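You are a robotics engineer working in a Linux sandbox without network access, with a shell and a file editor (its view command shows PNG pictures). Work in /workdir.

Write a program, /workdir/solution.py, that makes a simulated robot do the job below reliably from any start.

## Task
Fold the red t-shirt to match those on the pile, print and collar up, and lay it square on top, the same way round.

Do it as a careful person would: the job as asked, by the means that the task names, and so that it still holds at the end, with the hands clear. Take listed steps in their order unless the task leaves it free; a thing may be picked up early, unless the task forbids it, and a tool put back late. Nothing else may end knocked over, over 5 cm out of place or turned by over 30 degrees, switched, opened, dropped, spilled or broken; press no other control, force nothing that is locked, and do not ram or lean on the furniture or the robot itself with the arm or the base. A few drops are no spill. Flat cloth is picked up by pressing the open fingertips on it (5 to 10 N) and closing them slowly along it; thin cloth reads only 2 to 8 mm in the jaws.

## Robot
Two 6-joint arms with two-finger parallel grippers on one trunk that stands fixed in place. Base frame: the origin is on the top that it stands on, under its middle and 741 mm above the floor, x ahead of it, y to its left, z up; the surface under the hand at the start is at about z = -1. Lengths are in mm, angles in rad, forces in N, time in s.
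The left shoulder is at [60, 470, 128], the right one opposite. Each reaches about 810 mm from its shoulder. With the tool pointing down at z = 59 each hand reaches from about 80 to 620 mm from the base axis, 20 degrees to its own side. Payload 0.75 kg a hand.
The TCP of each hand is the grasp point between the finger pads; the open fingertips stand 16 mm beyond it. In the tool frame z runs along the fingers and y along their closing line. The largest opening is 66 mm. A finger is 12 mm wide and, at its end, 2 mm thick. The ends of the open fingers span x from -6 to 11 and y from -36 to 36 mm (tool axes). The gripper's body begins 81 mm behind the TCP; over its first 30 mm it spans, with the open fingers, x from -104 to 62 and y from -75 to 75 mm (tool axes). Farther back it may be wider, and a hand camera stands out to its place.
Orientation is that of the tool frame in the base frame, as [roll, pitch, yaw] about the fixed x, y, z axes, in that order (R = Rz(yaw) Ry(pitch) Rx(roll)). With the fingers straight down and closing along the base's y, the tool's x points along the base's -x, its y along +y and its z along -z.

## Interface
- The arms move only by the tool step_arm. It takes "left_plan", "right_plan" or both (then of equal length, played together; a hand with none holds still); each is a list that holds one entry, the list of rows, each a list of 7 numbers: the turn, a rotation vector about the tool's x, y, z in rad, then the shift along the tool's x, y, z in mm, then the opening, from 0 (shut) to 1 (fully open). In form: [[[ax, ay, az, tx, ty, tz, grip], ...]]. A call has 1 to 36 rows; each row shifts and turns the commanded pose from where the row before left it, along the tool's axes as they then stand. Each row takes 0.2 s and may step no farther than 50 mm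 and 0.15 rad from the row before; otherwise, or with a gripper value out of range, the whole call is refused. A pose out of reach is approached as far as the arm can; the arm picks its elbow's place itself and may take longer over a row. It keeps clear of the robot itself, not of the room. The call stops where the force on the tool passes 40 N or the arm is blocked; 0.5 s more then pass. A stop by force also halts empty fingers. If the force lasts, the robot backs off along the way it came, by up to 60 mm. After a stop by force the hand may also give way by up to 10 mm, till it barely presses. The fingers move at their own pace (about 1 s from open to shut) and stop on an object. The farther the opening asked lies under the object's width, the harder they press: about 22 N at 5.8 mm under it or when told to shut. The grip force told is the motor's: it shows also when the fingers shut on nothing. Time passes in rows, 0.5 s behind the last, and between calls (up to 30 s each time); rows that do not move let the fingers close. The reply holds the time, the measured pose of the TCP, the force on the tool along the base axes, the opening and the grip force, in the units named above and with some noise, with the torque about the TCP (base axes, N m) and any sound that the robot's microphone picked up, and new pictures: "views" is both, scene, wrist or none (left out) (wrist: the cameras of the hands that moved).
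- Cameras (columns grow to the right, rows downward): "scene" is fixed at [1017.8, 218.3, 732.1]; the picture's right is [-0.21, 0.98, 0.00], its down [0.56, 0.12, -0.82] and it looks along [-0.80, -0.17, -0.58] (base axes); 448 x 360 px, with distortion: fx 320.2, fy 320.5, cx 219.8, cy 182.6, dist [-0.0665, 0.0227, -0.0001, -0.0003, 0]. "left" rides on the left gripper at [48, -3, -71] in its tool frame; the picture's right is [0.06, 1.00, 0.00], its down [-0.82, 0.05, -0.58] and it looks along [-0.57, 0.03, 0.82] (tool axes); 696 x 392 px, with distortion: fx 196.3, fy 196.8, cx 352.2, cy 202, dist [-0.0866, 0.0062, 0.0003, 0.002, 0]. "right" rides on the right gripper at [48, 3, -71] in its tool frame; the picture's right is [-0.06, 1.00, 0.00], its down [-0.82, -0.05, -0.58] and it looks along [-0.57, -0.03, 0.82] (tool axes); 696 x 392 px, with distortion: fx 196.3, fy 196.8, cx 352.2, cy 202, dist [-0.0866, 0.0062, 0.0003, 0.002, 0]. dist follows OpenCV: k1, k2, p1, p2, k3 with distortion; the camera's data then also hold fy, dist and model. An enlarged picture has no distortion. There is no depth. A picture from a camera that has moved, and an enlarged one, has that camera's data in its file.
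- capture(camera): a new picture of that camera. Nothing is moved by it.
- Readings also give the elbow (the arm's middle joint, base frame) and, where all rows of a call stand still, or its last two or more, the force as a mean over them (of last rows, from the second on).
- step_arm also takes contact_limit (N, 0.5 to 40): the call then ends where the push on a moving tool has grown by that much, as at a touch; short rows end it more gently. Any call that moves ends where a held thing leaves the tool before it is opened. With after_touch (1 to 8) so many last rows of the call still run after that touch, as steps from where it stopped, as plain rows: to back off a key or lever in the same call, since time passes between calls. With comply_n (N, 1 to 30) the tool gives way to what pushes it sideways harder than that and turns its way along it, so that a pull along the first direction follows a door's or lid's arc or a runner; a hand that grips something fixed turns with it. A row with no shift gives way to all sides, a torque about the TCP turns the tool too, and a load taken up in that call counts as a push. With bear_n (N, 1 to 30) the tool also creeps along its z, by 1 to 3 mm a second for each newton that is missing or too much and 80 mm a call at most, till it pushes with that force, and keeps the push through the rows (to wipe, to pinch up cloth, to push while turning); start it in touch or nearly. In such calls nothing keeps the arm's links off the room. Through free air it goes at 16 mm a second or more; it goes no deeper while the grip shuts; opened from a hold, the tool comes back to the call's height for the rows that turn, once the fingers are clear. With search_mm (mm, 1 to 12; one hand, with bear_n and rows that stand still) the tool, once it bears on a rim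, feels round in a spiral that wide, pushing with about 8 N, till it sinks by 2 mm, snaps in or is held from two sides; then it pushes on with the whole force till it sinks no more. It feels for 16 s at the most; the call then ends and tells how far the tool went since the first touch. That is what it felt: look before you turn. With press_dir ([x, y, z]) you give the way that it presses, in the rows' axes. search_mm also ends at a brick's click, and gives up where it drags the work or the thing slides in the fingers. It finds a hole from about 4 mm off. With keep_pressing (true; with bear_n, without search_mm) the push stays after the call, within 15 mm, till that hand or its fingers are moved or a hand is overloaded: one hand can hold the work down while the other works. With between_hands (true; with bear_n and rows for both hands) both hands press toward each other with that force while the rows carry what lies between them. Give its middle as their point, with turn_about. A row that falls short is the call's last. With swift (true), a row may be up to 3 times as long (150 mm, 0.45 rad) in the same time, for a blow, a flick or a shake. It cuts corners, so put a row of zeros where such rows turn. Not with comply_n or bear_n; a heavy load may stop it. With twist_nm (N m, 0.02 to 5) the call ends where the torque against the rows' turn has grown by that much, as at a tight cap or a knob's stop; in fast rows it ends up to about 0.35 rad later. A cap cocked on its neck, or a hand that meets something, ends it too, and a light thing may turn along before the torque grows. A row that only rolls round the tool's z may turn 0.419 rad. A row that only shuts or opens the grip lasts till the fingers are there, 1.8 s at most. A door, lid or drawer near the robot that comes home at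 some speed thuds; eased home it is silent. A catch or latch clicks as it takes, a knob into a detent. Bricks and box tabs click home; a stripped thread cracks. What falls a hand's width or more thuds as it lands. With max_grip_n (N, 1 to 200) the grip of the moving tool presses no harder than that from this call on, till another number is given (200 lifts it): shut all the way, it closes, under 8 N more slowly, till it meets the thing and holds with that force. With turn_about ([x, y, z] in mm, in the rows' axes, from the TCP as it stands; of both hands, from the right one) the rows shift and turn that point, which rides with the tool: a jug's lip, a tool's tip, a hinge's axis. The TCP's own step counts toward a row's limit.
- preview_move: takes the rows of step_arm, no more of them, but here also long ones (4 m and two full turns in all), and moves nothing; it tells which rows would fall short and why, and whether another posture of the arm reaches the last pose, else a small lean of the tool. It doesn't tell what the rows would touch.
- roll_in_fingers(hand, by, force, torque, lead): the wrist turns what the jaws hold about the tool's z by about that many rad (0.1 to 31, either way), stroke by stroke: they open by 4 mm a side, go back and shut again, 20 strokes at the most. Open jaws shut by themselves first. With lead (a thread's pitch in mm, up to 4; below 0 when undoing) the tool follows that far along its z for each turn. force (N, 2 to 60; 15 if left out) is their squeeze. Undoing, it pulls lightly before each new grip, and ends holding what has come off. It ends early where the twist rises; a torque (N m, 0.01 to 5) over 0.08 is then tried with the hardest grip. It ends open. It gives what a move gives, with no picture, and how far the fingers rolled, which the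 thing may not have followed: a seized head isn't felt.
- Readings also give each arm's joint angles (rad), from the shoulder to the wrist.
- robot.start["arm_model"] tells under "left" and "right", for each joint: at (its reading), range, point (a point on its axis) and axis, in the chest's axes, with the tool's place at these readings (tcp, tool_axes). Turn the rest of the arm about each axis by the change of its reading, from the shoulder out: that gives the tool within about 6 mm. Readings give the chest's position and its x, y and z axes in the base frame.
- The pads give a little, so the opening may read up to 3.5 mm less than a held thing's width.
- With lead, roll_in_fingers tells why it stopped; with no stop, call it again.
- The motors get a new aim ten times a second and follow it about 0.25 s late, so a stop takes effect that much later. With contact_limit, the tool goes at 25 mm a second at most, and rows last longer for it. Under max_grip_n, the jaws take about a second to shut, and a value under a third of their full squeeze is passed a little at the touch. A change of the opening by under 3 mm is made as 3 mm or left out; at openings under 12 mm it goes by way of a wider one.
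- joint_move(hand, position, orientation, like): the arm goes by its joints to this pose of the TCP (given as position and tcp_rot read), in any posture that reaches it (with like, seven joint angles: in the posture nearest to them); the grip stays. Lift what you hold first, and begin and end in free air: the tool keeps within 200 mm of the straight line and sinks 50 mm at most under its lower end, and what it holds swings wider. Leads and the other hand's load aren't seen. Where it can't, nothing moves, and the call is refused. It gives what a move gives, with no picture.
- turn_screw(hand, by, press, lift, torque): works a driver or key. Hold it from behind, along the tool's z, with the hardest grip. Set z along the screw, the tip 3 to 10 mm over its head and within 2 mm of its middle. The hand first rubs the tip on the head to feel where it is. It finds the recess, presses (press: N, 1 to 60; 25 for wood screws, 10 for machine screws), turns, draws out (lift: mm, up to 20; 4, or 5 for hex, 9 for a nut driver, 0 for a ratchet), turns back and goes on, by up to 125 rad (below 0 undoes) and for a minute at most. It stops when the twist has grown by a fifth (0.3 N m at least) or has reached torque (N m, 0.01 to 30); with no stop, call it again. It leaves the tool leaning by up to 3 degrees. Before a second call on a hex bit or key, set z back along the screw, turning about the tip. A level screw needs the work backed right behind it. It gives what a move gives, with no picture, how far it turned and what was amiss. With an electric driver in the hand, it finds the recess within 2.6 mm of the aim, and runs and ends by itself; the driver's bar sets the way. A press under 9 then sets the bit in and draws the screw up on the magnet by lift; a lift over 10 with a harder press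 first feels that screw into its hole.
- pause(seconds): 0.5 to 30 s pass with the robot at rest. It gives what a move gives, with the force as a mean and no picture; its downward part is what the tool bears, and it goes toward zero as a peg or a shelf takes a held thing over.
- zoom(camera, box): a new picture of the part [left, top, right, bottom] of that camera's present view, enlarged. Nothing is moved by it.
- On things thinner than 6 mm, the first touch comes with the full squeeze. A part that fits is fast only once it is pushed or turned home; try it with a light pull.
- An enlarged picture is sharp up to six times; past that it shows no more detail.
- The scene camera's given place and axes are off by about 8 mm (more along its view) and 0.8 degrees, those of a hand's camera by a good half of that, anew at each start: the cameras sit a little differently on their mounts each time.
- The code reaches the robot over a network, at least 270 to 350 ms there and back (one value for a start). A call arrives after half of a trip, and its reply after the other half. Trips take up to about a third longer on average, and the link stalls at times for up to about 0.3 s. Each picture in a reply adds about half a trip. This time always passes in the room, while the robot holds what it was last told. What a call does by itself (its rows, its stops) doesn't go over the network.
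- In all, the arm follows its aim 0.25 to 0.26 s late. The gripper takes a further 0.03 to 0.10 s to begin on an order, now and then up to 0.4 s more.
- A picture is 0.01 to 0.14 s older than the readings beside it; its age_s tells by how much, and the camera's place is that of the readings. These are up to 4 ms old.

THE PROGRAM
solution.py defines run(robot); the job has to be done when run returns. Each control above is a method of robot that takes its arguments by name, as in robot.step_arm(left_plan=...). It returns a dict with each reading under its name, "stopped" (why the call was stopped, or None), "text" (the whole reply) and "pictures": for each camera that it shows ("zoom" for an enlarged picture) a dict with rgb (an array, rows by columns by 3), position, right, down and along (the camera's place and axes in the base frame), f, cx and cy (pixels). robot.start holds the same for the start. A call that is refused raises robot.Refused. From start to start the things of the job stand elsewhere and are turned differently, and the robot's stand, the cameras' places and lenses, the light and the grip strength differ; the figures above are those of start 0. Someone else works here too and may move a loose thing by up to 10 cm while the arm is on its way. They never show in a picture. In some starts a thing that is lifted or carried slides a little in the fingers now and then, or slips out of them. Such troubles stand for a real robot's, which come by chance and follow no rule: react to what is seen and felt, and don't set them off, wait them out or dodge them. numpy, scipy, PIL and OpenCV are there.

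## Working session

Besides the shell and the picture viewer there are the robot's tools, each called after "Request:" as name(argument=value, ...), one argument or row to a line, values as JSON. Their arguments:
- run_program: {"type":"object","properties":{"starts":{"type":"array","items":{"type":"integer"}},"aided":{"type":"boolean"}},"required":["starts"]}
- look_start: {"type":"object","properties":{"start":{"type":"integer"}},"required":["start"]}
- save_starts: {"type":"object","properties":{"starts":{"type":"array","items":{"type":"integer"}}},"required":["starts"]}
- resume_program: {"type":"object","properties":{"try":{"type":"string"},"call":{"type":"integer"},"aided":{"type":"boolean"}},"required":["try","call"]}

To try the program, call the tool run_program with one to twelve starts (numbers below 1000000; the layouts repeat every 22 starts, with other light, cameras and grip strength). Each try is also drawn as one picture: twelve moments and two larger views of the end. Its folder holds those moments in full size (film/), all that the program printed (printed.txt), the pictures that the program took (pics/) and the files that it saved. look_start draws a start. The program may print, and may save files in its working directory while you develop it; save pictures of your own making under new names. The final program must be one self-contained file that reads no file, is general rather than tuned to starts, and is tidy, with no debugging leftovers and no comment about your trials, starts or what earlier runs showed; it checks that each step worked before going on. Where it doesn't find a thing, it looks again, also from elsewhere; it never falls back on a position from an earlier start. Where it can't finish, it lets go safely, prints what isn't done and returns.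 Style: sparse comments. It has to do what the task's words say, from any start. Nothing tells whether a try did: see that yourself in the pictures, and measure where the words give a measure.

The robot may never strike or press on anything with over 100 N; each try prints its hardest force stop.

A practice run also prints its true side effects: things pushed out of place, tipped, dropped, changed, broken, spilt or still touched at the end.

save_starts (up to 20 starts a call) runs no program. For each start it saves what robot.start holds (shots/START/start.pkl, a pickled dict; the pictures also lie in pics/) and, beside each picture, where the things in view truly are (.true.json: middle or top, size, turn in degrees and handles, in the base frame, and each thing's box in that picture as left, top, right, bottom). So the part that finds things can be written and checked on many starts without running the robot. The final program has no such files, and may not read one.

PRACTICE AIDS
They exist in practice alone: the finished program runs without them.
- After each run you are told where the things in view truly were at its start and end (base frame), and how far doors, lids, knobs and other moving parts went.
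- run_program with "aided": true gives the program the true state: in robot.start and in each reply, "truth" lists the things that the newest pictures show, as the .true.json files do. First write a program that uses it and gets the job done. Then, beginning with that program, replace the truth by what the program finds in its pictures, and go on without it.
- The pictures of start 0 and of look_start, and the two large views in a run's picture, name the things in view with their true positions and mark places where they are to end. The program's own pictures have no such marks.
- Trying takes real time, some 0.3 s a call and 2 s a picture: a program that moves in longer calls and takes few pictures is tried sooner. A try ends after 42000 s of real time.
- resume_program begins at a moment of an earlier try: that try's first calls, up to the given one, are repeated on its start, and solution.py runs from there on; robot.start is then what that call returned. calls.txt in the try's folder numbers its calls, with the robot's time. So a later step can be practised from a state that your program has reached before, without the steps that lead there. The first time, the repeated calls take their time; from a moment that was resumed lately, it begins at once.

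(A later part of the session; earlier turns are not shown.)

```bash
cd /workdir && ls && wc -l src/* && cat src/a_arm.py
```

```text
dev
pics
runs
shots
solution.py
src
start0
  282 src/a_arm.py
  360 src/b_see.py
  287 src/c_work.py
  454 src/d_job.py
  110 src/z_dbg.py
 1493 total
"""Spread a crumpled t-shirt, fold it like those on the pile and lay it on top of them.

Lengths are in mm and angles in rad, in the base frame. A hand's state is the array
[x, y, z, yaw, lean x, lean y, opening] of its fingertips: they point down, turned by yaw, then tipped toward lean.
"""
import itertools

import cv2
import numpy as np
from scipy import ndimage
from scipy.optimize import minimize
from scipy.spatial.transform import Rotation
from scipy.stats import theilslopes

HANDS = ("left", "right")
SIDE = {"left": 1, "right": -1}
SHOULDER = {h: np.array([60.0, 470.0 * SIDE[h], 128.0]) for h in HANDS}
UPPER_ARM, FOREARM, HAND, CRANK = 305.9, 300.0, 216.0, 0.196
STRETCHED = 598.0
JOINT_MIN = np.array([-3.0, -1.75, 0.08, -2.9, 0.2, -2.98])
JOINT_MAX = np.array([3.0, 1.2, 3.05, 2.9, 2.14, 2.98])
FINGERTIP, JAWS = 16.0, 66.0
DOWN = np.diag([-1.0, 1.0, -1.0])
HAND_BALLS = np.array([[0, 25, -26, 16], [0, -25, -26, 16], [0, 35, -71, 28], [0, -35, -71, 28],
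                       [0, 50, -116, 32], [0, -50, -116, 32], [36, 0, -116, 30], [-72, 0, -121, 38],
                       [0, 0, -166, 45], [0, 0, -216, 42]], float)
STAND_BALLS = np.array([[0, 0, 20, 58]] + [[0, 0, z, 40 if z < 130 else 25] for z in range(70, 900, 30)]
                       + [[x, y * side, 15, 35] for side in (1, -1) for along in range(0, 170, 24)
                          for x, y in ((140 - along, 387), (140, 387 + along))], float)


class Setback(Exception):
    """A step did not work, and the shirt has to be looked at again."""


def wrap(angle):
    return (angle + np.pi) % (2 * np.pi) - np.pi


def heading(angle):
    return np.array([np.cos(angle), np.sin(angle)])


def angle_of(v):
    return np.arctan2(v[1], v[0])


def unit(v):
    return v / max(np.linalg.norm(v), 1e-9)


def rot_y(a):
    return np.array([[np.cos(a), 0, np.sin(a)], [0, 1, 0], [-np.sin(a), 0, np.cos(a)]])


def rot_z(a):
    return np.array([[np.cos(a), -np.sin(a), 0], [np.sin(a), np.cos(a), 0], [0, 0, 1]])


# ---------------------------------------------------------------- arm geometry

def lean_matrix(lean):
    turn = rot_z(angle_of(lean))
    return turn @ rot_y(-np.hypot(*lean)) @ turn.T


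def tool_axes(state):
    return lean_matrix(state[4:6]) @ rot_z(state[3]) @ DOWN


def bearing(hand, point):
    return angle_of(np.asarray(point[:2]) - SHOULDER[hand][:2])


def reach(hand, points):
    return np.linalg.norm(np.asarray(points)[..., :2] - SHOULDER[hand][:2], axis=-1)


def state_of(hand, point, axes, opening):
    lean = unit(axes[:2, 2]) * np.arccos(np.clip(-axes[2, 2], -1, 1))
    ahead = bearing(hand, point)
    yaw = ahead + wrap(angle_of((lean_matrix(lean).T @ axes @ DOWN)[:, 0]) - ahead)
    return np.array([*point, yaw, *lean, opening])


def forward(hand, q):
    """A point on each joint's axis, those axes, the fingertips and the tool's axes."""
    waist = rot_z(q[0])
    fore = waist @ rot_y(q[1] + q[2])
    tool = fore @ rot_z(q[3]) @ rot_y(q[4])
    elbow = SHOULDER[hand] + UPPER_ARM * (waist @ rot_y(q[1] + CRANK))[:, 2]
    wrist = elbow + FOREARM * fore[:, 2]
    points = np.array([SHOULDER[hand], SHOULDER[hand], elbow, wrist, wrist, wrist])
    axes = np.array([waist[:, 2], waist[:, 1], waist[:, 1], fore[:, 2], tool[:, 1], tool[:, 2]])
    return points, axes, wrist + HAND * tool[:, 2], tool @ rot_z(q[5])


def inverse(hand, state, spare=0.0):
    """Joint angles for a state, or None. With spare = 1 they keep a little way from all limits."""
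    tool = tool_axes(state)
    wrist = state[:3] - HAND * tool[:, 2] - SHOULDER[hand]
    span = np.linalg.norm(wrist)
    if not 90 < span < STRETCHED - 8 * spare or np.hypot(*wrist[:2]) < 50:
        return None
    line = np.arccos(wrist[2] / span)
    upper = line - np.arccos((UPPER_ARM ** 2 + span ** 2 - FOREARM ** 2) / (2 * UPPER_ARM * span))
    fore = line + np.arccos((FOREARM ** 2 + span ** 2 - UPPER_ARM ** 2) / (2 * FOREARM * span))
    m = (rot_z(angle_of(wrist)) @ rot_y(fore)).T @ tool
    q = np.array([angle_of(wrist), upper - CRANK, fore - upper + CRANK, angle_of(m[:, 2]),
                  np.arccos(np.clip(m[2, 2], -1, 1)), np.arctan2(m[2, 1], -m[2, 0])])
    return q if np.all((q > JOINT_MIN + 0.04 * spare) & (q < JOINT_MAX - 0.04 * spare)) else None


def reaching(hand, point, yaw, opening, lean=(0, 0)):
    """The state at a point that leans as wished, and to or from the shoulder only as far as the arm needs."""
    ahead = bearing(hand, point)
    for away, roll in itertools.product(sorted(np.arange(-15, 45) * 0.04, key=abs), (2.8, 2.6, 2.4)):
        state = np.array([*point, ahead + np.clip(yaw - ahead, -roll, roll), *(lean + away * heading(ahead)), opening])
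        if inverse(hand, state, 1) is not None:
            return state
    raise Setback(f"the {hand} hand cannot reach {np.round(point)}")


def shifted(state, by=(0, 0, 0), opening=None):
    return np.array([*(state[:3] + by), *state[3:6], state[6] if opening is None else opening])


def drawn_in(hand, state, farthest=775.0):
    away = state[:3] - SHOULDER[hand]
    return shifted(state, -unit(away) * max(np.linalg.norm(away) - farthest, 0))


def gap(a, b):
    return (np.linalg.norm(a[:, None, :3] - b[:, :3], axis=2) - a[:, None, 3] - b[:, 3]).min()


def arm_balls(hand, state, obstacles):
    """Balls that cover the hand and forearm, or None if they are out of reach or touch something."""
    q = inverse(hand, state)
    if q is None:
        return None
    joints = forward(hand, q)[0]
    tool = np.c_[state[:3] + HAND_BALLS[:, :3] @ tool_axes(state).T, HAND_BALLS[:, 3]]
    balls = np.r_[tool, np.c_[np.linspace(joints[2], joints[3], 8)[:-1], np.full(7, 38)]]
    own = np.r_[np.c_[np.linspace(joints[1], joints[2], 6), [55, 35, 30, 30, 30, 35]],
                [[*SHOULDER[hand][:2] - [10, 0], 25, 125]]]
    clear = min(gap(balls, obstacles), gap(tool, own), (tool[4:, 2] - tool[4:, 3]).min())
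    return balls if clear > 5 else None


def joint_readings(hand, reply):
    mirror = -SIDE[hand]
    return np.delete(reply[hand + "_joint angles"], 2) * [mirror, 1, 1, mirror, 1, mirror]


def read_pose(hand, reply):
    axes = Rotation.from_euler("xyz", reply[hand + "_tcp_rot"]).as_matrix()
    return reply[hand + "_position"] + FINGERTIP * axes[:, 2], axes


def joint_effect(hand, q, point):
    """Shift of a point on the tool, and turn of the tool, for a small turn of each joint (6 x 6)."""
    points, axes = forward(hand, q)[:2]
    return np.c_[np.cross(axes, point - points), axes].T


class Arms:
    """Moves the hands through true states, allowing for the joints' zero offsets."""

    def __init__(self, robot):
        self.robot = robot
        self.reply = robot.start
        self.offsets = {h: np.zeros(6) for h in HANDS}
        self.obstacles = STAND_BALLS
        self.aim, self.state = {}, {}
        for h in HANDS:
            self.restart(h, min(self.width(h) / JAWS, 1.0))

    def width(self, hand):
        return self.reply[hand + "_gripper_width"]

    def true_state(self, hand, pose, opening):
        error = joint_effect(hand, joint_readings(hand, self.reply), pose[0]) @ self.offsets[hand]
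        return state_of(hand, pose[0] + error[:3], Rotation.from_rotvec(error[3:]).as_matrix() @ pose[1], opening)

    def measured(self, hand):
        return self.true_state(hand, read_pose(hand, self.reply), self.state[hand][6])

    def restart(self, hand, opening):
        self.aim[hand] = read_pose(hand, self.reply)
        self.state[hand] = self.true_state(hand, self.aim[hand], opening)

    def resync(self):
        """Where a free, lightly loaded hand rests far from its aim, a stop has left the robot with another aim."""
        for h in HANDS:
            (point, axes), (aim_point, aim_axes) = read_pose(h, self.reply), self.aim[h]
            if np.linalg.norm(point - aim_point) > 8 or Rotation.from_matrix(axes.T @ aim_axes).magnitude() > 0.04:
                dbg("RESYNC", h, point - aim_point)  #D
                self.restart(h, self.state[h][6])

    def set_offsets(self, offsets):
        self.offsets = offsets
        self.state = {h: self.true_state(h, self.aim[h], self.state[h][6]) for h in HANDS}

    def divide(self, stops, start, step, turn):
        rows = [dict(start or self.state)]
        for stop in stops:
            first = rows[-1]
            change = {h: stop.get(h, first[h]) - first[h] for h in HANDS}
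            need = [max(np.linalg.norm(d[:3]) / stop.get("step", step), self.swing(first[h], d) / turn)
                    for h, d in change.items()]
            count = max(int(np.ceil(max(need))), stop.get("rows", 1))
            rows += [{h: first[h] + change[h] * (i + 1) / count for h in HANDS} for i in range(count)]
        return rows[1:]

    def path(self, stops, start=None):
        """States of both hands, row by row. A stop may give its own "step" or its least number of "rows"."""
        rows = [{h: s if inverse(h, s) is not None else reaching(h, s[:3], s[3], s[6], s[4:6]) for h, s in row.items()}
                for row in self.divide(stops, start, 46.0, 0.135)]
        return self.divide(rows, start, 46.5, 0.14)

    @staticmethod
    def swing(state, change):
        axes = np.array([tool_axes(state + change * k) for k in np.linspace(0, 1, 7)])
        return 6 * Rotation.from_matrix(axes[:-1].transpose(0, 2, 1) @ axes[1:]).magnitude().max()

    def fits(self, states, apart=12):
        balls = [arm_balls(h, states[h], self.obstacles) for h in HANDS if h in states]
        return all(b is not None for b in balls) and (len(balls) < 2 or gap(*balls) > apart)

    def is_free(self, stops, start=None):
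        try:
            return all(self.fits(stop) for stop in stops) and all(self.fits(row) for row in self.path(stops, start))
        except Setback:
            return False

    def command(self, hand, state):
        q = inverse(hand, state)
        error = joint_effect(hand, joint_readings(hand, self.reply) if q is None else q, state[:3]) @ self.offsets[hand]
        return state[:3] - error[:3], Rotation.from_rotvec(-error[3:]).as_matrix() @ tool_axes(state)

    def encode(self, rows, hands):
        """The robot's plans for states that follow one another, and the poses in which they end."""
        plans, aim = {h + "_plan": [[]] for h in hands}, dict(self.aim)
        for row, h in itertools.product(rows, hands):
            (p0, r0), (p1, r1) = aim[h], self.command(h, row[h])
            shift = r0.T @ (p1 - p0 - FINGERTIP * (r1 - r0)[:, 2])
            numbers = [*Rotation.from_matrix(r0.T @ r1).as_rotvec(), *shift, np.clip(row[h][6], 0, 1)]
            plans[h + "_plan"][0].append([float(n) for n in numbers])
            aim[h] = p1, r1
        return plans, aim

    def run(self, stops, **options):
        """Plays the stops, and returns why the robot ended them early, or None."""
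        hands = [h for h in HANDS if any(h in stop for stop in stops)]
        rows = self.path(stops)
        while rows:
            now, rows = rows[:36], rows[36:]
            plans, aim = self.encode(now, hands)
            self.reply = self.robot.step_arm(**plans, **options | ({"views": "none"} if rows else {}))
            self.aim, self.state = aim, dict(now[-1])
            dbg_move(self, hands, len(now))  #D
            why = self.reply["stopped"] or ("out of reach" if "out of reach" in self.reply["text"] else None)
            if why:
                for h in hands:
                    self.restart(h, min(self.width(h) / JAWS, 1.0) if self.width(h) > 18 else 0.0)
                return why
        return None

    def move(self, *stops, **options):
        why = self.run(stops, **options)
        if why:
            raise Setback(f"a move ended early: {why}")

    def travel(self, goal, **options):
        """Takes empty hands to their goals by the first of a few simple routes that is free."""
        single = [{h: s} for h, s in goal.items()]
        back = {h: reaching(h, [300, 330 * SIDE[h], 260], s[3], s[6]) for h, s in goal.items()}
        routes = [[goal], single, single[::-1]] + [[{**goal, h: s}, goal] for h, s in back.items()] + [[back, goal]]
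        self.move(*next((r for r in routes if self.is_free(r)), routes[-1]), **options)
```

```bash
cd /workdir && cat src/b_see.py
```

```text
# ---------------------------------------------------------------- pictures

CELL = 2.5
CORNER = np.array([-150.0, -780.0])
GRID = CORNER + CELL * np.stack(np.indices((360, 625)), axis=-1)


def disc(radius):
    size = 2 * int(round(radius / CELL)) + 1
    return cv2.getStructuringElement(cv2.MORPH_ELLIPSE, (size, size))


def morph(mask, operation, radius):
    return cv2.morphologyEx(mask.astype(np.uint8), operation, disc(radius)) > 0


def area(mask):
    return mask.sum() * CELL ** 2


def sample(image, points):
    """Values of a map of the table at points."""
    cells = np.moveaxis((np.atleast_2d(points) - CORNER) / CELL, -1, 0)
    return ndimage.map_coordinates(np.asarray(image, np.float32), cells, order=1, mode="nearest")


def depth_in(mask):
    """Distance to the mask's border: above zero inside, below zero outside."""
    inner, outer = (cv2.distanceTransform(m.astype(np.uint8), cv2.DIST_L2, 5) for m in (mask, ~mask))
    return CELL * np.where(mask, inner - 0.5, 0.5 - outer).clip(-999, 999)


def blobs(mask, least_area):
    labels, count = ndimage.label(mask)
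    areas = np.bincount(labels.ravel(), minlength=count + 1)[1:] * CELL ** 2
    return [labels == i + 1 for i in np.argsort(-areas) if areas[i] > least_area]


def outline(mask):
    contours = cv2.findContours(mask.astype(np.uint8), cv2.RETR_EXTERNAL, cv2.CHAIN_APPROX_NONE)[0]
    return CORNER + CELL * max(contours, key=len)[:, 0, ::-1]


class View:
    """One picture, sorted into kinds of pixels, with the camera's place."""

    def __init__(self, camera, reply):
        self.data = data = reply["pictures"][camera]
        self.camera = camera
        self.given = np.array(data["position"], float), np.stack([data[k] for k in ("right", "down", "along")], axis=1)
        self.position, self.axes = self.given

        # How the camera's pose depends on the 30 errors: joints and camera mount of each hand, scene camera.
        self.effect = np.zeros((6, 30))
        if camera in HANDS:
            first = 12 * HANDS.index(camera)
            self.effect[:, first:first + 6] = joint_effect(camera, joint_readings(camera, reply), self.position)
            self.effect[:, first + 6:first + 12] = np.kron(np.eye(2), read_pose(camera, reply)[1])
        else:
            self.effect[:, 24:] = np.eye(6)

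        rgb = np.asarray(data["rgb"], np.float32)
        red, green, blue = cv2.split(np.log(cv2.GaussianBlur(rgb, (0, 0), 0.8) + 8))
        redness = red - green - 0.6 * (green - blue)
        self.grey = np.log(rgb.mean(axis=2) + 5)
        self.yellow = green - blue
        self.cloth = self.ink = dyed = morph((redness > 0.33) & (red > np.log(42)), cv2.MORPH_OPEN, CELL)
        if dyed.any():
            pale = ~dyed & (green > np.median(green[dyed]) + 0.35) & (green - blue < np.median((green - blue)[dyed]) + 0.04)
            between, patches = morph(dyed, cv2.MORPH_CLOSE, 14 * CELL), ndimage.label(pale)[0]
            enclosed = np.bincount(patches.ravel(), between.ravel()) > 0.3 * np.bincount(patches.ravel())
            self.ink = pale & (between | enclosed[patches])
            self.cloth = ndimage.binary_fill_holes(morph(dyed | self.ink, cv2.MORPH_CLOSE, CELL))
        warm = cv2.GaussianBlur(red - blue, (0, 0), 1.3) > 0.25
        self.wood = morph(warm & (abs(redness - 0.03) < 0.15) & (red > np.log(55)), cv2.MORPH_CLOSE, CELL) & ~self.cloth
        dark = morph((red < np.log(85)) & (red - blue < 0.22), cv2.MORPH_OPEN, CELL)
        dark |= morph((red < np.log(62)) & ~dyed, cv2.MORPH_OPEN, 3 * CELL)
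        self.clear = ~ndimage.binary_fill_holes(morph(dark, cv2.MORPH_DILATE, 3 * CELL))

    def correct(self, errors):
        change = self.effect @ errors
        self.position = self.given[0] + change[:3]
        self.axes = Rotation.from_rotvec(change[3:]).as_matrix() @ self.given[1]
        return self

    def pixels(self, points):
        local = (points - self.position) @ self.axes
        x, y = (local[..., i] / np.maximum(local[..., 2], 1e-3) for i in (0, 1))
        k1, k2, p1, p2, k3 = self.data["dist"]
        r2 = np.minimum(x * x + y * y, 9)
        scale = 1 + r2 * (k1 + r2 * (k2 + r2 * k3))
        u = self.data["cx"] + self.data["f"] * (x * scale + 2 * p1 * x * y + p2 * (r2 + 2 * x * x))
        v = self.data["cy"] + self.data["fy"] * (y * scale + 2 * p2 * x * y + p1 * (r2 + 2 * y * y))
        return [np.where(r2 < 9, w, -99).astype(np.float32) for w in (u, v)]

    def from_above(self, height, *layers):
        """Layers of the picture as maps of a level plane, and last how steeply each cell is seen."""
        points = np.dstack([GRID, np.full(GRID.shape[:2], height)])
        u, v = self.pixels(points)
        steep = (self.position[2] - height) / np.linalg.norm(points - self.position, axis=2)
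        return [cv2.remap(layer.astype(np.float32), u, v, cv2.INTER_LINEAR) for layer in layers] + [steep]


# ---------------------------------------------------------------- calibration on the table's grain

def grain(view, height):
    grey, wood, steep = view.from_above(height, view.grey, morph(view.wood, cv2.MORPH_ERODE, 2 * CELL))
    seen = morph((wood > 0.99) & (steep > 0.5), cv2.MORPH_ERODE, 8).astype(np.float32)
    fine, coarse = (cv2.GaussianBlur(grey * seen, (0, 0), s) / (cv2.GaussianBlur(seen, (0, 0), s) + 1e-6)
                    for s in (0.8, 5))
    return np.clip(fine - coarse, -0.12, 0.12) * seen, seen


def match_grain(one, other, search, half=16):
    """Yields a place in one map, the same place in the other, and a weight matrix for their difference."""
    shared = cv2.blur(one[1] * other[1], (2 * half, 2 * half))[half:-half:20, half:-half:20]
    padded = np.pad(other[0], search)
    for i, j in 20 * np.argwhere(shared > 0.8):
        size = 2 * (half + search)
        score = cv2.matchTemplate(padded[i:i + size, j:j + size], one[0][i:i + 2 * half, j:j + 2 * half],
                                  cv2.TM_CCORR_NORMED)
        a, b = np.unravel_index(score.argmax(), score.shape)
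        if not 0.5 < score[a, b] < 0.999 or min(a, b) < 1 or max(a, b) >= 2 * search:
            continue
        s = score[a - 1:a + 2, b - 1:b + 2].astype(float)
        mixed = (s[0, 2] + s[2, 0] - s[0, 0] - s[2, 2]) / 4
        curve = np.array([[2 * s[1, 1] - s[0, 1] - s[2, 1], mixed], [mixed, 2 * s[1, 1] - s[1, 0] - s[1, 2]]])
        if np.linalg.eigvalsh(curve)[0] > 2e-3:
            fine = np.linalg.solve(curve, [(s[2, 1] - s[0, 1]) / 2, (s[1, 2] - s[1, 0]) / 2]).clip(-1, 1)
            place = GRID[i + half, j + half]
            yield place, place + CELL * (fine + [a, b] - search), np.linalg.cholesky(curve / (1.05 - s[1, 1])).T


def ground_points(views, index, rays, height):
    """Where rays meet the table, and how that changes with the 30 errors and the table's height."""
    origin = np.array([v.position for v in views])[index]
    way = np.einsum("nij,nj->ni", np.array([v.axes for v in views])[index], rays)
    way *= ((height - origin[:, 2]) / way[:, 2])[:, None]
    shift = np.dstack([np.tile(np.eye(2), (len(way), 1, 1)), -way[:, :2] / way[:, 2:]])
    turn = shift @ np.stack([np.cross(e, way) for e in np.eye(3)], axis=-1)
    slope = np.dstack([shift, turn]) @ np.array([v.effect for v in views])[index]
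    return (origin + way)[:, :2], np.dstack([slope, -shift[:, :, 2]])


def calibrate(views):
    """The errors of joints and cameras, and the table's height, with which all views of the grain agree."""
    spread = np.array(([0.02] * 3 + [0.035] * 3 + [3.5] * 3 + [0.006] * 3) * 2 + [8] * 3 + [0.012] * 3 + [4.0])
    expected = np.r_[np.zeros(30), -4.0]
    x = expected.copy()
    for search, tolerances in ((22, (30, 20, 10, 10, 5, 5, 3, 3, 2)), (9, (4, 3, 2, 1, 1)), (4, (1, 1, 0.7, 0.7))):
        maps = [grain(v, x[30]) for v in views]
        found = [(a, b, (np.r_[p, x[30]] - views[a].position) @ views[a].axes,
                  (np.r_[q, x[30]] - views[b].position) @ views[b].axes, weight)
                 for a, b in itertools.combinations(range(len(views)), 2)
                 for p, q, weight in match_grain(maps[a], maps[b], search)]
        if len(found) < 100:
            break
        a, b, rays_a, rays_b, weights = (np.array(column) for column in zip(*found))
        for tolerance in tolerances:
            (p, dp), (q, dq) = ground_points(views, a, rays_a, x[30]), ground_points(views, b, rays_b, x[30])
            miss = np.einsum("nij,nj->ni", weights, p - q)
            trust = 0.15 / np.sqrt(1 + (miss ** 2).sum(axis=1) / tolerance ** 2)
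            slope = (weights @ (dp - dq) * trust[:, None, None]).reshape(-1, 31)
            x -= np.linalg.solve(slope.T @ slope + np.diag(spread ** -2),
                                 slope.T @ (miss * trust[:, None]).ravel() + (x - expected) / spread ** 2)
            for v in views:
                v.correct(x[:30])
        dbg("calibration", len(found), np.percentile(np.linalg.norm(p - q, axis=1), [25, 50, 75]).round(1), x[30].round(1))  #D
    return x[:30], x[30]


# ---------------------------------------------------------------- what lies on the table

def cloth_map(views, height):
    """Cells of a level plane that no view shows to be free of cloth, and how much print each shows."""
    red, bare, white, seen = (np.zeros(GRID.shape[:2], np.float32) for _ in range(4))
    for v in views:
        inside, ink, clear, steep = v.from_above(height, v.cloth, v.ink, v.clear)
        weight = (clear > 0.99) * np.clip((steep - 0.35) / 0.3, 0, 1)
        red += weight * (inside > 0.5)
        bare += weight * (inside <= 0.5)
        white += weight * ink
        seen += weight
    cloth = morph((red > 0.2) & (bare < 0.7) & (bare < 0.5 * red), cv2.MORPH_OPEN, CELL)
    cloth = ndimage.binary_fill_holes(morph(cloth, cv2.MORPH_CLOSE, 2 * CELL))
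    return cloth, white / (seen + 1e-6)


def is_missing(view, mask, height):
    """Whether a hand's camera shows bare table well inside the rim of a mask."""
    wood, steep = view.from_above(height, view.wood & view.clear)
    bare, depth = blobs((wood > 0.9) & (steep > 0.5), 8000), depth_in(mask)
    return view.camera in HANDS and any(area(patch & (depth > 16)) > 600 for patch in bare)


class Box:
    """A rectangle on the table. Its "up" points to the collar; own coordinates are (across, up)."""

    def __init__(self, centre, angle, width=0.0, length=0.0):
        self.centre, self.angle, self.width, self.length = np.array(centre, float), angle, width, length
        self.up, self.across = heading(angle), heading(angle - np.pi / 2)

    def place(self, own):
        return self.centre + np.asarray(own) @ [self.across, self.up]

    def own(self, points):
        return (points - self.centre) @ np.transpose([self.across, self.up])

    def distance(self, points):
        beyond = abs(self.own(points)) - [self.width / 2, self.length / 2]
        return np.linalg.norm(np.maximum(beyond, 0), axis=-1) + np.minimum(beyond.max(axis=-1), 0)


def find_table(views, height):
    """The rectangle that holds the most of the table's colour and the least of any other."""
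    votes, weights = np.zeros((2, *GRID.shape[:2]), np.float32)
    middle = Box([280, 0], 0, 700, 300).distance(GRID) < 0
    for hand in HANDS:
        maps = [v.from_above(height, v.yellow, v.clear & ~v.cloth) for v in views if v.camera == hand]
        maps = [(yellow, (clear > 0.99) * (steep > 0.45) * steep ** 2) for yellow, clear, steep in maps]
        usual = np.median(np.concatenate([yellow[middle & (weight > 0)] for yellow, weight in maps]))
        for yellow, weight in maps:
            votes += weight * np.clip(0.17 - abs(yellow - usual), -0.05, 0.05)
            weights += weight
    votes = (votes / (weights + 0.1) - 0.002).ravel()
    fits = []
    for angle in np.radians(np.arange(-30, 31)):
        frame = Box([0, 0], angle)
        across, ahead = (frame.own(GRID).reshape(-1, 2) // 5).astype(int).T
        front, right, left = (np.cumsum(np.bincount(index[part], votes[part])) for index, part in (
            (ahead, (ahead > 35) & (abs(across) < 100)), (across, (ahead > 35) & (ahead < 90) & (across > 0)),
            (-across, (ahead > 35) & (ahead < 90) & (across < 0))))
        low, high = 5 * np.array([-left.argmax(), -10]), 5 * np.array([right.argmax() + 1, front.argmax() + 1])
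        fits.append(Box(frame.place((low + high) / 2), angle, *(high - low)))
    return max(fits, key=lambda box: votes[((box.distance(GRID) < 0) & (GRID[..., 0] > 175)).ravel()].sum())


def fit_box(mask, rough_angle):
    """The rectangle whose sides run along most of a mask's outline."""
    edge = outline(mask)
    best = None
    for angle in rough_angle + np.radians(np.arange(-40, 41)):
        frame = Box(edge.mean(axis=0), angle)
        own = frame.own(edge)
        bounds = np.percentile(own, [10, 90], axis=0).ravel()
        values = own[:, [0, 1, 0, 1]]
        for _ in range(2):
            nearest = abs(values - bounds).argmin(axis=1)
            bounds = np.array([np.median(values[nearest == k, k]) if (nearest == k).any() else bounds[k] for k in range(4)])
        cost = np.log1p((abs(values - bounds).min(axis=1) / 6) ** 2).mean()
        if best is None or cost < best[0]:
            best = cost, Box(frame.place((bounds[:2] + bounds[2:]) / 2), angle, *(bounds[2:] - bounds[:2] + CELL))
    return best[1]


def print_height(views, region, table):
    """The height at which the views agree best on the print inside a region."""
    def agreement(height):
        points = np.c_[GRID[region], np.full(region.sum(), height)][None, :30000]
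        ink, seen = np.array([cv2.remap(np.dstack([v.ink, v.clear]).astype(np.float32), *v.pixels(points), cv2.INTER_LINEAR)[0]
                              for v in views if v.ink.any()]).transpose(2, 0, 1)
        return np.triu(ink @ ink.T, 1).sum() / (np.triu(ink @ seen.T + seen @ ink.T, 1).sum() + 1)
    return max(table + np.arange(4, 100, 2), key=agreement) if any(v.ink.any() for v in views) else table


def print_frame(ink, region, rough_angle):
    """The middle of the print, turned so that the rows of its letters run across."""
    points, weights = GRID[region & (ink > 0.2)], ink[region & (ink > 0.2)]

    def sharpness(angle):
        up = points @ heading(angle)
        rows = np.bincount((up - up.min() + 12).astype(int), weights, 400)
        return (ndimage.gaussian_filter1d(rows, 3, order=1) ** 2).sum()

    frame = Box(np.average(points, axis=0, weights=weights), max(rough_angle + np.radians(np.arange(-25, 26)), key=sharpness))
    low, high = np.percentile(frame.own(points)[:, 0], [3, 97])
    return Box(frame.place([(low + high) / 2, 0]), frame.angle)


def folded_top(views, blob, table, height=None, angle=None):
    """The top face of what lies folded in a blob, with its height and print, or None if it shows no print."""
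    near = morph(blob, cv2.MORPH_DILATE, 15)
    height = height or print_height(views, depth_in(blob) > 0.3 * depth_in(blob).max(), table)
    ink = (cloth_map(views, height)[1] > 0.4) & near
    faces = blobs(cloth_map(views, height - 6)[0] & near, 15000)
    if area(ink) < 3000 or not faces:
        return None
    middle = GRID[ink].mean(axis=0)
    box = fit_box(faces[0], angle_of(GRID[faces[0]].mean(axis=0) - middle) if angle is None else angle)
    box.height, box.mask, box.print = height, faces[0], middle
    return box


def tips(mask):
    """Corners that stick out of a mask, as (point, outward direction, share of a disc there that is cloth)."""
    edge = outline(mask)
    kernel = disc(45).astype(np.float32)
    share = sample(cv2.filter2D(mask.astype(np.float32), -1, kernel / kernel.sum()), edge)
    inside = GRID[mask]
    found = []
    for i in np.argsort(share):
        if share[i] < 0.42 and all(np.linalg.norm(edge[i] - t[0]) > 70 for t in found):
            near = inside[np.linalg.norm(inside - edge[i], axis=1) < 45]
            found.append((edge[i], unit(edge[i] - near.mean(axis=0)), share[i]))
    return found


class Flank:
    """One side of a spread shirt. Own coordinates run from its hem corner: (outward, toward the collar)."""

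    def __init__(self, corner, angle, handed):
        self.corner, self.angle, self.handed = np.array(corner, float), angle, handed
        self.up, self.out = heading(angle), heading(angle + handed * np.pi / 2)

    def way(self, own):
        return np.asarray(own) @ [self.out, self.up]

    def place(self, own):
        return self.corner + self.way(own)

    def own(self, points):
        return (points - self.corner) @ np.transpose([self.out, self.up])


def fit_flank(depth, rough):
    """Fits the hem and the side seam near a hem corner, and notes how well they run along the outline."""
    edges = np.r_[np.linspace([0, 15], [0, 110], 16), np.linspace([-20, 0], [-235, 0], 16)]

    def moved(x):
        return Flank(rough.corner + x[:2], rough.angle + x[2] / 150, rough.handed)

    best = minimize(lambda x: np.log1p((sample(depth, moved(x).place(edges)) / 5) ** 2).mean(), np.zeros(3),
                    method="Nelder-Mead", options={"initial_simplex": 12 * np.eye(4, 3), "xatol": 0.3, "fatol": 0.01})
    flank = moved(best.x)
    flank.misfit = np.percentile(abs(sample(depth, flank.place(edges))).reshape(2, -1), 80, axis=1).max()
    return flank


def flanks(mask, laid=None):
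    """Sides of a mask that show a hem corner, a straight seam and a sleeve. Where the hem was just laid, less will do."""
    depth, found = depth_in(mask), []
    for (point, outward, _), handed in itertools.product(tips(mask), (1, -1)):
        flank = fit_flank(depth, Flank(point, angle_of(outward) - handed * 0.75 * np.pi, handed))
        out, up = flank.own(GRID[mask]).T
        lower, middle, sleeve = (up > 20) & (up < 90), abs(out + 140) < 60, (out > 22) & (up > 120)
        if not lower.any() or not middle.any():
            continue
        flank.width, flank.length = -np.percentile(out[lower], 1), np.percentile(up[middle], 99.5)
        hem = abs(sample(depth, flank.place(np.linspace([-20, 0], [25 - flank.width, 0], 20)))).max()
        expected = laid is not None and abs(wrap(flank.angle - laid)) < 0.4 and flank.misfit < 20
        flank.open = expected or (area(sleeve) > 700 and flank.length > BODY_LENGTH - 85)
        flank.doubt = flank.misfit + abs(flank.width - BODY_WIDTH) / 5 + 8 * (area(sleeve) < 700) + (np.percentile(up, 1) < -15) * 20
        if 235 < flank.width < 375 and flank.length > 220 and (expected or (flank.misfit < 9 and hem < 20)):
            found.append(flank)
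    return sorted(found, key=lambda f: f.doubt)


def edge_near(mask, point):
    edge = ndimage.gaussian_filter1d(outline(mask), 4, axis=0, mode="wrap")
    return edge[np.linalg.norm(edge - point, axis=1).argmin()]
```

```bash
cd /workdir && cat src/c_work.py
```

```text
# ---------------------------------------------------------------- looking and handling

# Poses of the left hand as x, y, z, yaw and lean; the right hand mirrors them.
SURVEY = [(250, 440, 270, 0, 0), (250, 300, 280, -0.7, 0), (350, 200, 400, 0, 0.6), (330, 150, 190, 0, 0),
          (330, 150, 190, 1.6, 0), (330, 400, 190, 1.6, 0), (250, 300, 280, 1.05, 0), (490, 320, 190, 0, 0)]
OVERVIEW = [(420, 280, 280, 0, 0), (210, 280, 290, 0, 0), (300, 200, 410, 2.1, 0.6)]
HOVER, BITE = 125.0, 29.0


class TipGrip:
    """The fingers close across a tip. They lean away from the heap, narrow side to it, and so take nothing else."""

    tilt, leeway, follow = 0.0, 0.8, np.zeros(3)

    def __init__(self, tip, turn):
        self.point, self.outward, self.turn = tip[0] - 17 * tip[1], tip[1], turn
        self.ways = [heading(angle_of(self.outward) + np.pi / 2)]

    def stance(self, way, skew):
        """Where the middle of the jaws comes down, and their opening."""
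        return self.point, 0.72

    def dislike(self, yaw, lean):
        return 2 * abs(lean - 0.3) if heading(yaw) @ self.outward < 0 else 1.2 + 2 * abs(lean + 0.5)


class EdgeGrip:
    """One finger comes down on the point, a bite inside an edge, and the other, a little lower, beside the edge.

    They close along one of the ways, give or take leeway; afterwards the hand turns by turn.
    """

    tilt, turn, follow = 0.06, 0.0, np.zeros(3)

    def __init__(self, point, *ways, bite=BITE, leeway=0.55):
        self.point, self.ways, self.bite, self.leeway = point, ways, bite, leeway

    def stance(self, way, skew):
        span = (self.bite + 12) / np.cos(skew)
        return self.point + span / 2 * heading(angle_of(way) + skew), span / JAWS

    @staticmethod
    def dislike(yaw, lean):
        return 2 * abs(lean)


class LayerGrip(EdgeGrip):
    """The hand follows as it closes, so the inner finger stays put while the outer one scoops up every layer."""

    tilt = 0.2

    def __init__(self, point, way, bite):
        super().__init__(point, way, bite=bite, leeway=0.3)
        self.follow = np.array([*-VAR['follow'] * way, -3])


class Bench:
    """The arms, and what they know of the table, the pile and the shirt."""

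    def __init__(self, robot):
        self.robot, self.arms = robot, Arms(robot)
        self.errors, self.level = np.zeros(30), -4.0
        self.pile = self.mask = self.laid = None
        self.stacked, self.moved = False, None
        self.yaws, self.released = {}, []
        self.trim = dict.fromkeys(HANDS, 0.0)

    def pictures(self):
        return [View(c, self.arms.reply).correct(self.errors) for c in self.arms.reply["pictures"]]

    def tour(self, poses, hands=HANDS):
        views = []
        for x, y, z, yaw, lean in poses:
            points = {h: [x, y * SIDE[h], z] for h in hands}
            self.arms.travel({h: reaching(h, p, yaw * SIDE[h], 1, lean * heading(bearing(h, p))) for h, p in points.items()},
                             views="both" if (x, y, z, yaw, lean) == poses[-1] else "wrist")
            views += self.pictures()
            if (x, y, z, yaw, lean) == OVERVIEW[1]:
                self.arms.resync()
        return views

    def survey(self):
        views = self.tour(SURVEY + OVERVIEW)
        self.errors, self.level = calibrate(views)
        self.arms.set_offsets({"left": self.errors[:6], "right": self.errors[12:18]})
        self.table = find_table(views, self.level)
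        dbg_keep("calibration", (self.errors, self.level, vars(self.table)))  #D
        latest = cloth_map(views[-7:], self.level + 6)[0]
        dbg("stale views", [i for i, v in enumerate(views) if is_missing(v, depth_in(latest) > 10, self.level)])  #D
        self.interpret([v for v in views[:-7] if not is_missing(v, depth_in(latest) > 10, self.level)] + views[-7:])
        self.home = Box(self.pile.centre, self.pile.angle)
        self.feel_table()

    def feel_table(self):
        """Sets the fingertips gently on a bare spot, to learn at what height each hand reads the table."""
        spots = {}
        for h in HANDS:
            ring = SHOULDER[h][:2] + np.concatenate([r * heading(np.linspace(-1.5, 1.5, 41)).T for r in (290, 350, 410)])
            room = np.min([self.room(ring), -sample(depth_in(self.mask), ring), 190 - abs(ring[:, 1] * SIDE[h] - 330) / 1.5], axis=0)
            spots[h] = np.array([*ring[room.argmax()], self.level, 0, 0, 0, 0.6])
        self.arms.travel(self.over(spots, HOVER))
        self.arms.run([{h: shifted(s, (0, 0, 14)) for h, s in spots.items()} | {"step": 25},
                       {h: shifted(s, (0, 0, -12)) for h, s in spots.items()} | {"step": 1.5}], contact_limit=25)
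        felt = {h: np.clip(self.arms.measured(h)[2], self.level - 9, self.level + 3) for h in HANDS}
        dbg("felt", {h: round(z - self.level, 1) for h, z in felt.items()})  #D
        self.floor = np.mean(list(felt.values()))
        self.arms.move(self.over(spots, HOVER))

    def look(self, closely_at=None):
        views = self.tour(OVERVIEW)
        if closely_at is not None:
            x, y = closely_at
            views += self.tour([(max(x + dx, 260), max(abs(y) + dy, 60), 200, 0, 0) for dx, dy in ((-40, -90), (90, 0), (-40, 90))],
                               HANDS[:1] if y > 0 else HANDS[1:])
        self.interpret(views)

    def interpret(self, views):
        self.views = views
        self.cloth, self.ink = cloth_map(views, self.level + 6)
        tops = [folded_top(views, blob, self.level, *((self.pile.height, self.pile.angle) if self.pile else ()))
                for blob in blobs(self.cloth, 30000) if area(blob) < 90000]
        tops = [t for t in tops if t and t.height > self.level + 25 and area(t.mask ^ (t.distance(GRID) < 0)) < 0.2 * area(t.mask)
                and (self.pile is None or np.linalg.norm(t.centre - self.pile.centre) < 170)]
        if tops and self.stacked != 'unchecked':
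            if self.moved == "pile":
                self.home = Box(self.home.centre + tops[0].centre - self.pile.centre, self.home.angle + tops[0].angle - self.pile.angle)
            self.set_pile(tops[0])
        if self.pile is None:
            raise Setback("no pile in view")
        rest = blobs(morph(self.cloth & (self.pile.distance(GRID) > 12), cv2.MORPH_OPEN, 8), 12000)
        self.mask = rest[0] if rest else np.zeros_like(self.cloth)
        dbg("look", _n[0], "area", area(self.mask), "pile", self.pile.centre.round(), np.degrees(self.pile.angle).round(), round(self.pile.width), round(self.pile.length), round(self.pile.height - self.level), self.pile.own(self.pile.print).round())  #D
        dbg_map("look", views, self.level + 6, [self.mask], [self.pile, self.table], [t[0] for t in tips(self.mask)] if rest else [])  #D
        if not rest and not self.stacked:
            raise Setback("no shirt in view")

    def set_pile(self, pile):
        self.pile = pile
        steps = np.linspace(-0.45, 0.45, 6)
        spots = pile.place(np.array(list(itertools.product(steps * pile.width, steps * pile.length))))
        self.arms.obstacles = np.r_[STAND_BALLS, [[*p, pile.height - 36, 28] for p in spots]]

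    def table_room(self, points):
        """How far points lie from the table's edge and the robot."""
        return np.min([-self.table.distance(points), np.linalg.norm(points, axis=-1) - 60,
                       *(Box(SHOULDER[h][:2], 0, 216, 210).distance(points) for h in HANDS)], axis=0)

    def room(self, points):
        return np.minimum(self.table_room(points), self.pile.distance(points) - 20)

    def pinches(self, hand, grip):
        """States that set both fingertips down at a grip, as (cost, state, the arm's balls)."""
        ahead = bearing(hand, grip.point)
        for (rank, way), turn, lean in itertools.product(enumerate(grip.ways), np.radians(np.arange(0, 360, 15)),
                                                         np.linspace(-0.8, 0.8, 17)):
            skew = wrap(2 * turn) / 2
            if abs(skew) > grip.leeway:
                continue
            yaw = ahead + wrap(angle_of(way) + np.pi / 2 + turn - ahead)
            middle, opening = grip.stance(way, skew)
            state = np.array([*middle, self.floor, yaw, *lean * heading(yaw) - grip.tilt * heading(angle_of(way) + skew), opening])
            balls = None if inverse(hand, shifted(state, (0, 0, 22)), 1) is None else arm_balls(hand, state, self.arms.obstacles)
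            if balls is not None:
                outward = SIDE[hand] * (yaw + grip.turn)
                twist = max(abs(outward + 0.9) - 2.6, 0) + 0.05 * abs(outward - 1.2)
                yield 0.8 * rank + 0.6 * abs(skew) / grip.leeway + grip.dislike(yaw, lean) + twist, state, balls

    def apart(self, wished, least=0.0):
        """States at the wished points that are in reach, with the wrists leaning apart as far as they need to."""
        middle = np.mean([s[:2] for s in wished.values()], axis=0)
        for kept, spread in [*itertools.product((1, 0.5, 0), least + np.arange(0, 0.7, 0.07)), (1, 0)]:
            states = {h: reaching(h, s[:3], s[3], s[6], kept * s[4:6] + spread * unit(middle - s[:2])) for h, s in wished.items()}
            if self.arms.fits(states, 22):
                break
        return states

    def holding(self, points, yaws, lean=(0, 0), spread=0.0, **pace):
        """A stop for shut hands, with heights above the table."""
        return self.apart({h: np.array([*p[:2], min(p[2] + self.floor, 235 + 1.3 * reach(h, p)), yaws[h], *lean, 0])
                           for h, p in points.items()}, spread) | pace

    def plan(self, grips, *legs, dearest=5.0):
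        """The cheapest pinch from which the hands can follow the stops that the legs give for their yaws, or None."""
        options = [(sum(o[0] for o in choice), {h: o[1] for h, o in zip(grips, choice)})
                   for choice in itertools.product(*(list(self.pinches(h, g)) for h, g in grips.items()))
                   if len(choice) < 2 or gap(choice[0][2], choice[1][2]) > 18]
        idle, tried = {h: self.aside(h) for h in HANDS if h not in grips}, []
        why = []  #D
        for cost, states in sorted(options, key=lambda o: o[0]):
            yaws = {h: s[3] + grips[h].turn for h, s in states.items()}
            if cost > dearest or len(tried) > 40 or tried.count(yaws) > 1:
                continue
            tried.append(yaws)
            try:
                stops = [self.over(states, 25)] + [stop for leg in legs for stop in leg(yaws)]
                if self.arms.is_free([self.over(states, HOVER)], idle | states) and self.arms.is_free(stops, idle | states):
                    dbg("plan", round(cost, 2), len(why), why[:1], {h: s.round(2).tolist() for h, s in states.items()})  #D
                    return states
                why.append(dbg_why(self.arms, stops, idle | states))  #D
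            except Setback as e:  #D
                why.append(str(e))  #D
            except Setback:
                pass
        dbg("no plan", (len(options), [(h, g.point.round().tolist(), len(list(self.pinches(h, g)))) for h, g in grips.items()]), *[f"\n   {np.round(list(y.values()), 1)} {w}" for y, w in zip(tried, why)][::12])  #D
        return None

    @staticmethod
    def aside(hand):
        return reaching(hand, [260, 480 * SIDE[hand], 290], 0, 1)

    def over(self, states, height, opening=None):
        return self.apart({h: shifted(s, (0, 0, height), opening) for h, s in states.items()})

    def check_unmoved(self, views):
        """Neither the shirt nor the pile may be missing where they were last seen, unless that was just looked into."""
        before, self.moved = self.moved, None
        for name, mask, height in (("pile", self.pile.mask, self.pile.height - 6), ("shirt", self.mask, self.level + 6)):
            if name != before and any(is_missing(v, mask, height) for v in views):
                self.moved = name
                raise Setback(f"the {name} has been moved")

    def pinch(self, states, grips):
        arms = self.arms
        arms.travel({h: self.aside(h) for h in HANDS} | self.over(states, HOVER), views="wrist")
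        dbg_map("hover", self.pictures(), self.level + 6, [self.mask], [s[:2] + np.outer([-1, 1], 33 * s[6] * heading(s[3] + np.pi / 2)) for s in states.values()])  #D
        self.check_unmoved(self.pictures())
        above = {h: shifted(s, (0, 0, np.sin(grips[h].tilt) * s[6] * JAWS / 2 + 14)) for h, s in states.items()}
        arms.move(self.over(states, 45), above | {"step": 16})
        down = {}
        for h, s in above.items():
            # The arm is softer the farther it reaches, so there the aim lies deeper.
            lag = arms.state[h] - arms.measured(h)
            depth = 8.5 * (reach(h, s) / 600) ** 2 - 4 * min(abs(s[4:6] @ heading(s[3])), 0.35) - min(max(lag[2], -4), 1)
            down[h] = shifted(s, (*0.7 * lag[:2].clip(-8, 8), -14 - depth))
        self.yaws = {h: s[3] + grips[h].turn for h, s in states.items()}
        rows = 6 if any(g.follow.any() for g in grips.values()) else 1
        for first in (True, False, False):
            pressed = {h: shifted(s, (0, 0, self.trim[h])) for h, s in down.items()}
            shut = {h: shifted(s, grips[h].follow, 0) for h, s in pressed.items()}
            why = arms.run([pressed | {"rows": 6}] * first + [shut | {"rows": rows}] + [{"rows": 4}] * (rows > 1 or not first)
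                           + [self.over(shut, 30)])
            if why is None or "force" not in why:
                break
            for h in down:
                self.trim[h] += 1.5 * (f"{h} hand" in why)
        for h in down:
            if arms.width(h) < 0.6:
                self.trim[h] = max(self.trim[h] - 1, -2)
        self.check_held(why)

    def check_held(self, why):
        for h in self.yaws:
            if self.arms.width(h) < 0.6:
                raise Setback(f"the {h} hand holds no cloth")
        if why:
            raise Setback(f"a move ended early: {why}")

    def carry(self, *stops, **options):
        options["views"] = "both"  #D
        self.check_held(self.arms.run(stops, **options))

    def let_go(self, onward=(0, 0), outward=0):
        """Opens the fingers, brushes the edge between them flat, and draws them out along their length."""
        states, self.yaws = {h: self.arms.state[h] for h in self.yaws}, {}
        self.released = [s[:2] for s in states.values()]
        middle, stops = np.mean(self.released, axis=0), []
        for shift, pace in ((lambda s: (0, 0, 15 * abs(tool_axes(s)[2, 1])), {}), (lambda s: 0, {"rows": 2}),
                            (lambda s: (*onward + outward * unit(s[:2] - middle), 3), {"step": 20}),
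                            (lambda s: -40 * tool_axes(s)[:, 2], {"step": 20}), (lambda s: (0, 0, HOVER - 40), {})):
            states = self.apart({h: drawn_in(h, shifted(s, shift(s), 0.45)) for h, s in states.items()})
            stops.append(states | pace)
        self.arms.move(*stops)

    def put_down(self):
        """After a setback: lowers what is still held onto the free middle of the table, and lets go."""
        states = {h: self.arms.state[h] for h in self.yaws}
        held = [s for h, s in states.items() if self.arms.width(h) > 0.6 and s[2] > self.floor + 45]
        if held:
            shift = [300, -80 * np.sign(self.pile.centre[1])] - np.mean(held, axis=0)[:2]
            middle = np.mean(list(states.values()), axis=0)[:2]
            goals = {h: drawn_in(h, shifted(s, (*shift + 0.15 * (middle - s[:2]), 0)), 700) for h, s in states.items()}
            for h, s in goals.items():
                s[0] = max(s[0], 220)
            self.arms.run([self.holding({h: (*s[:2], max(share * (s[2] - self.floor), 30)) for h, s in goals.items()},
                                        {h: s[3] for h, s in states.items()}, step=30) for share in (0.8, 0)])
        if states:
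            self.let_go()
```

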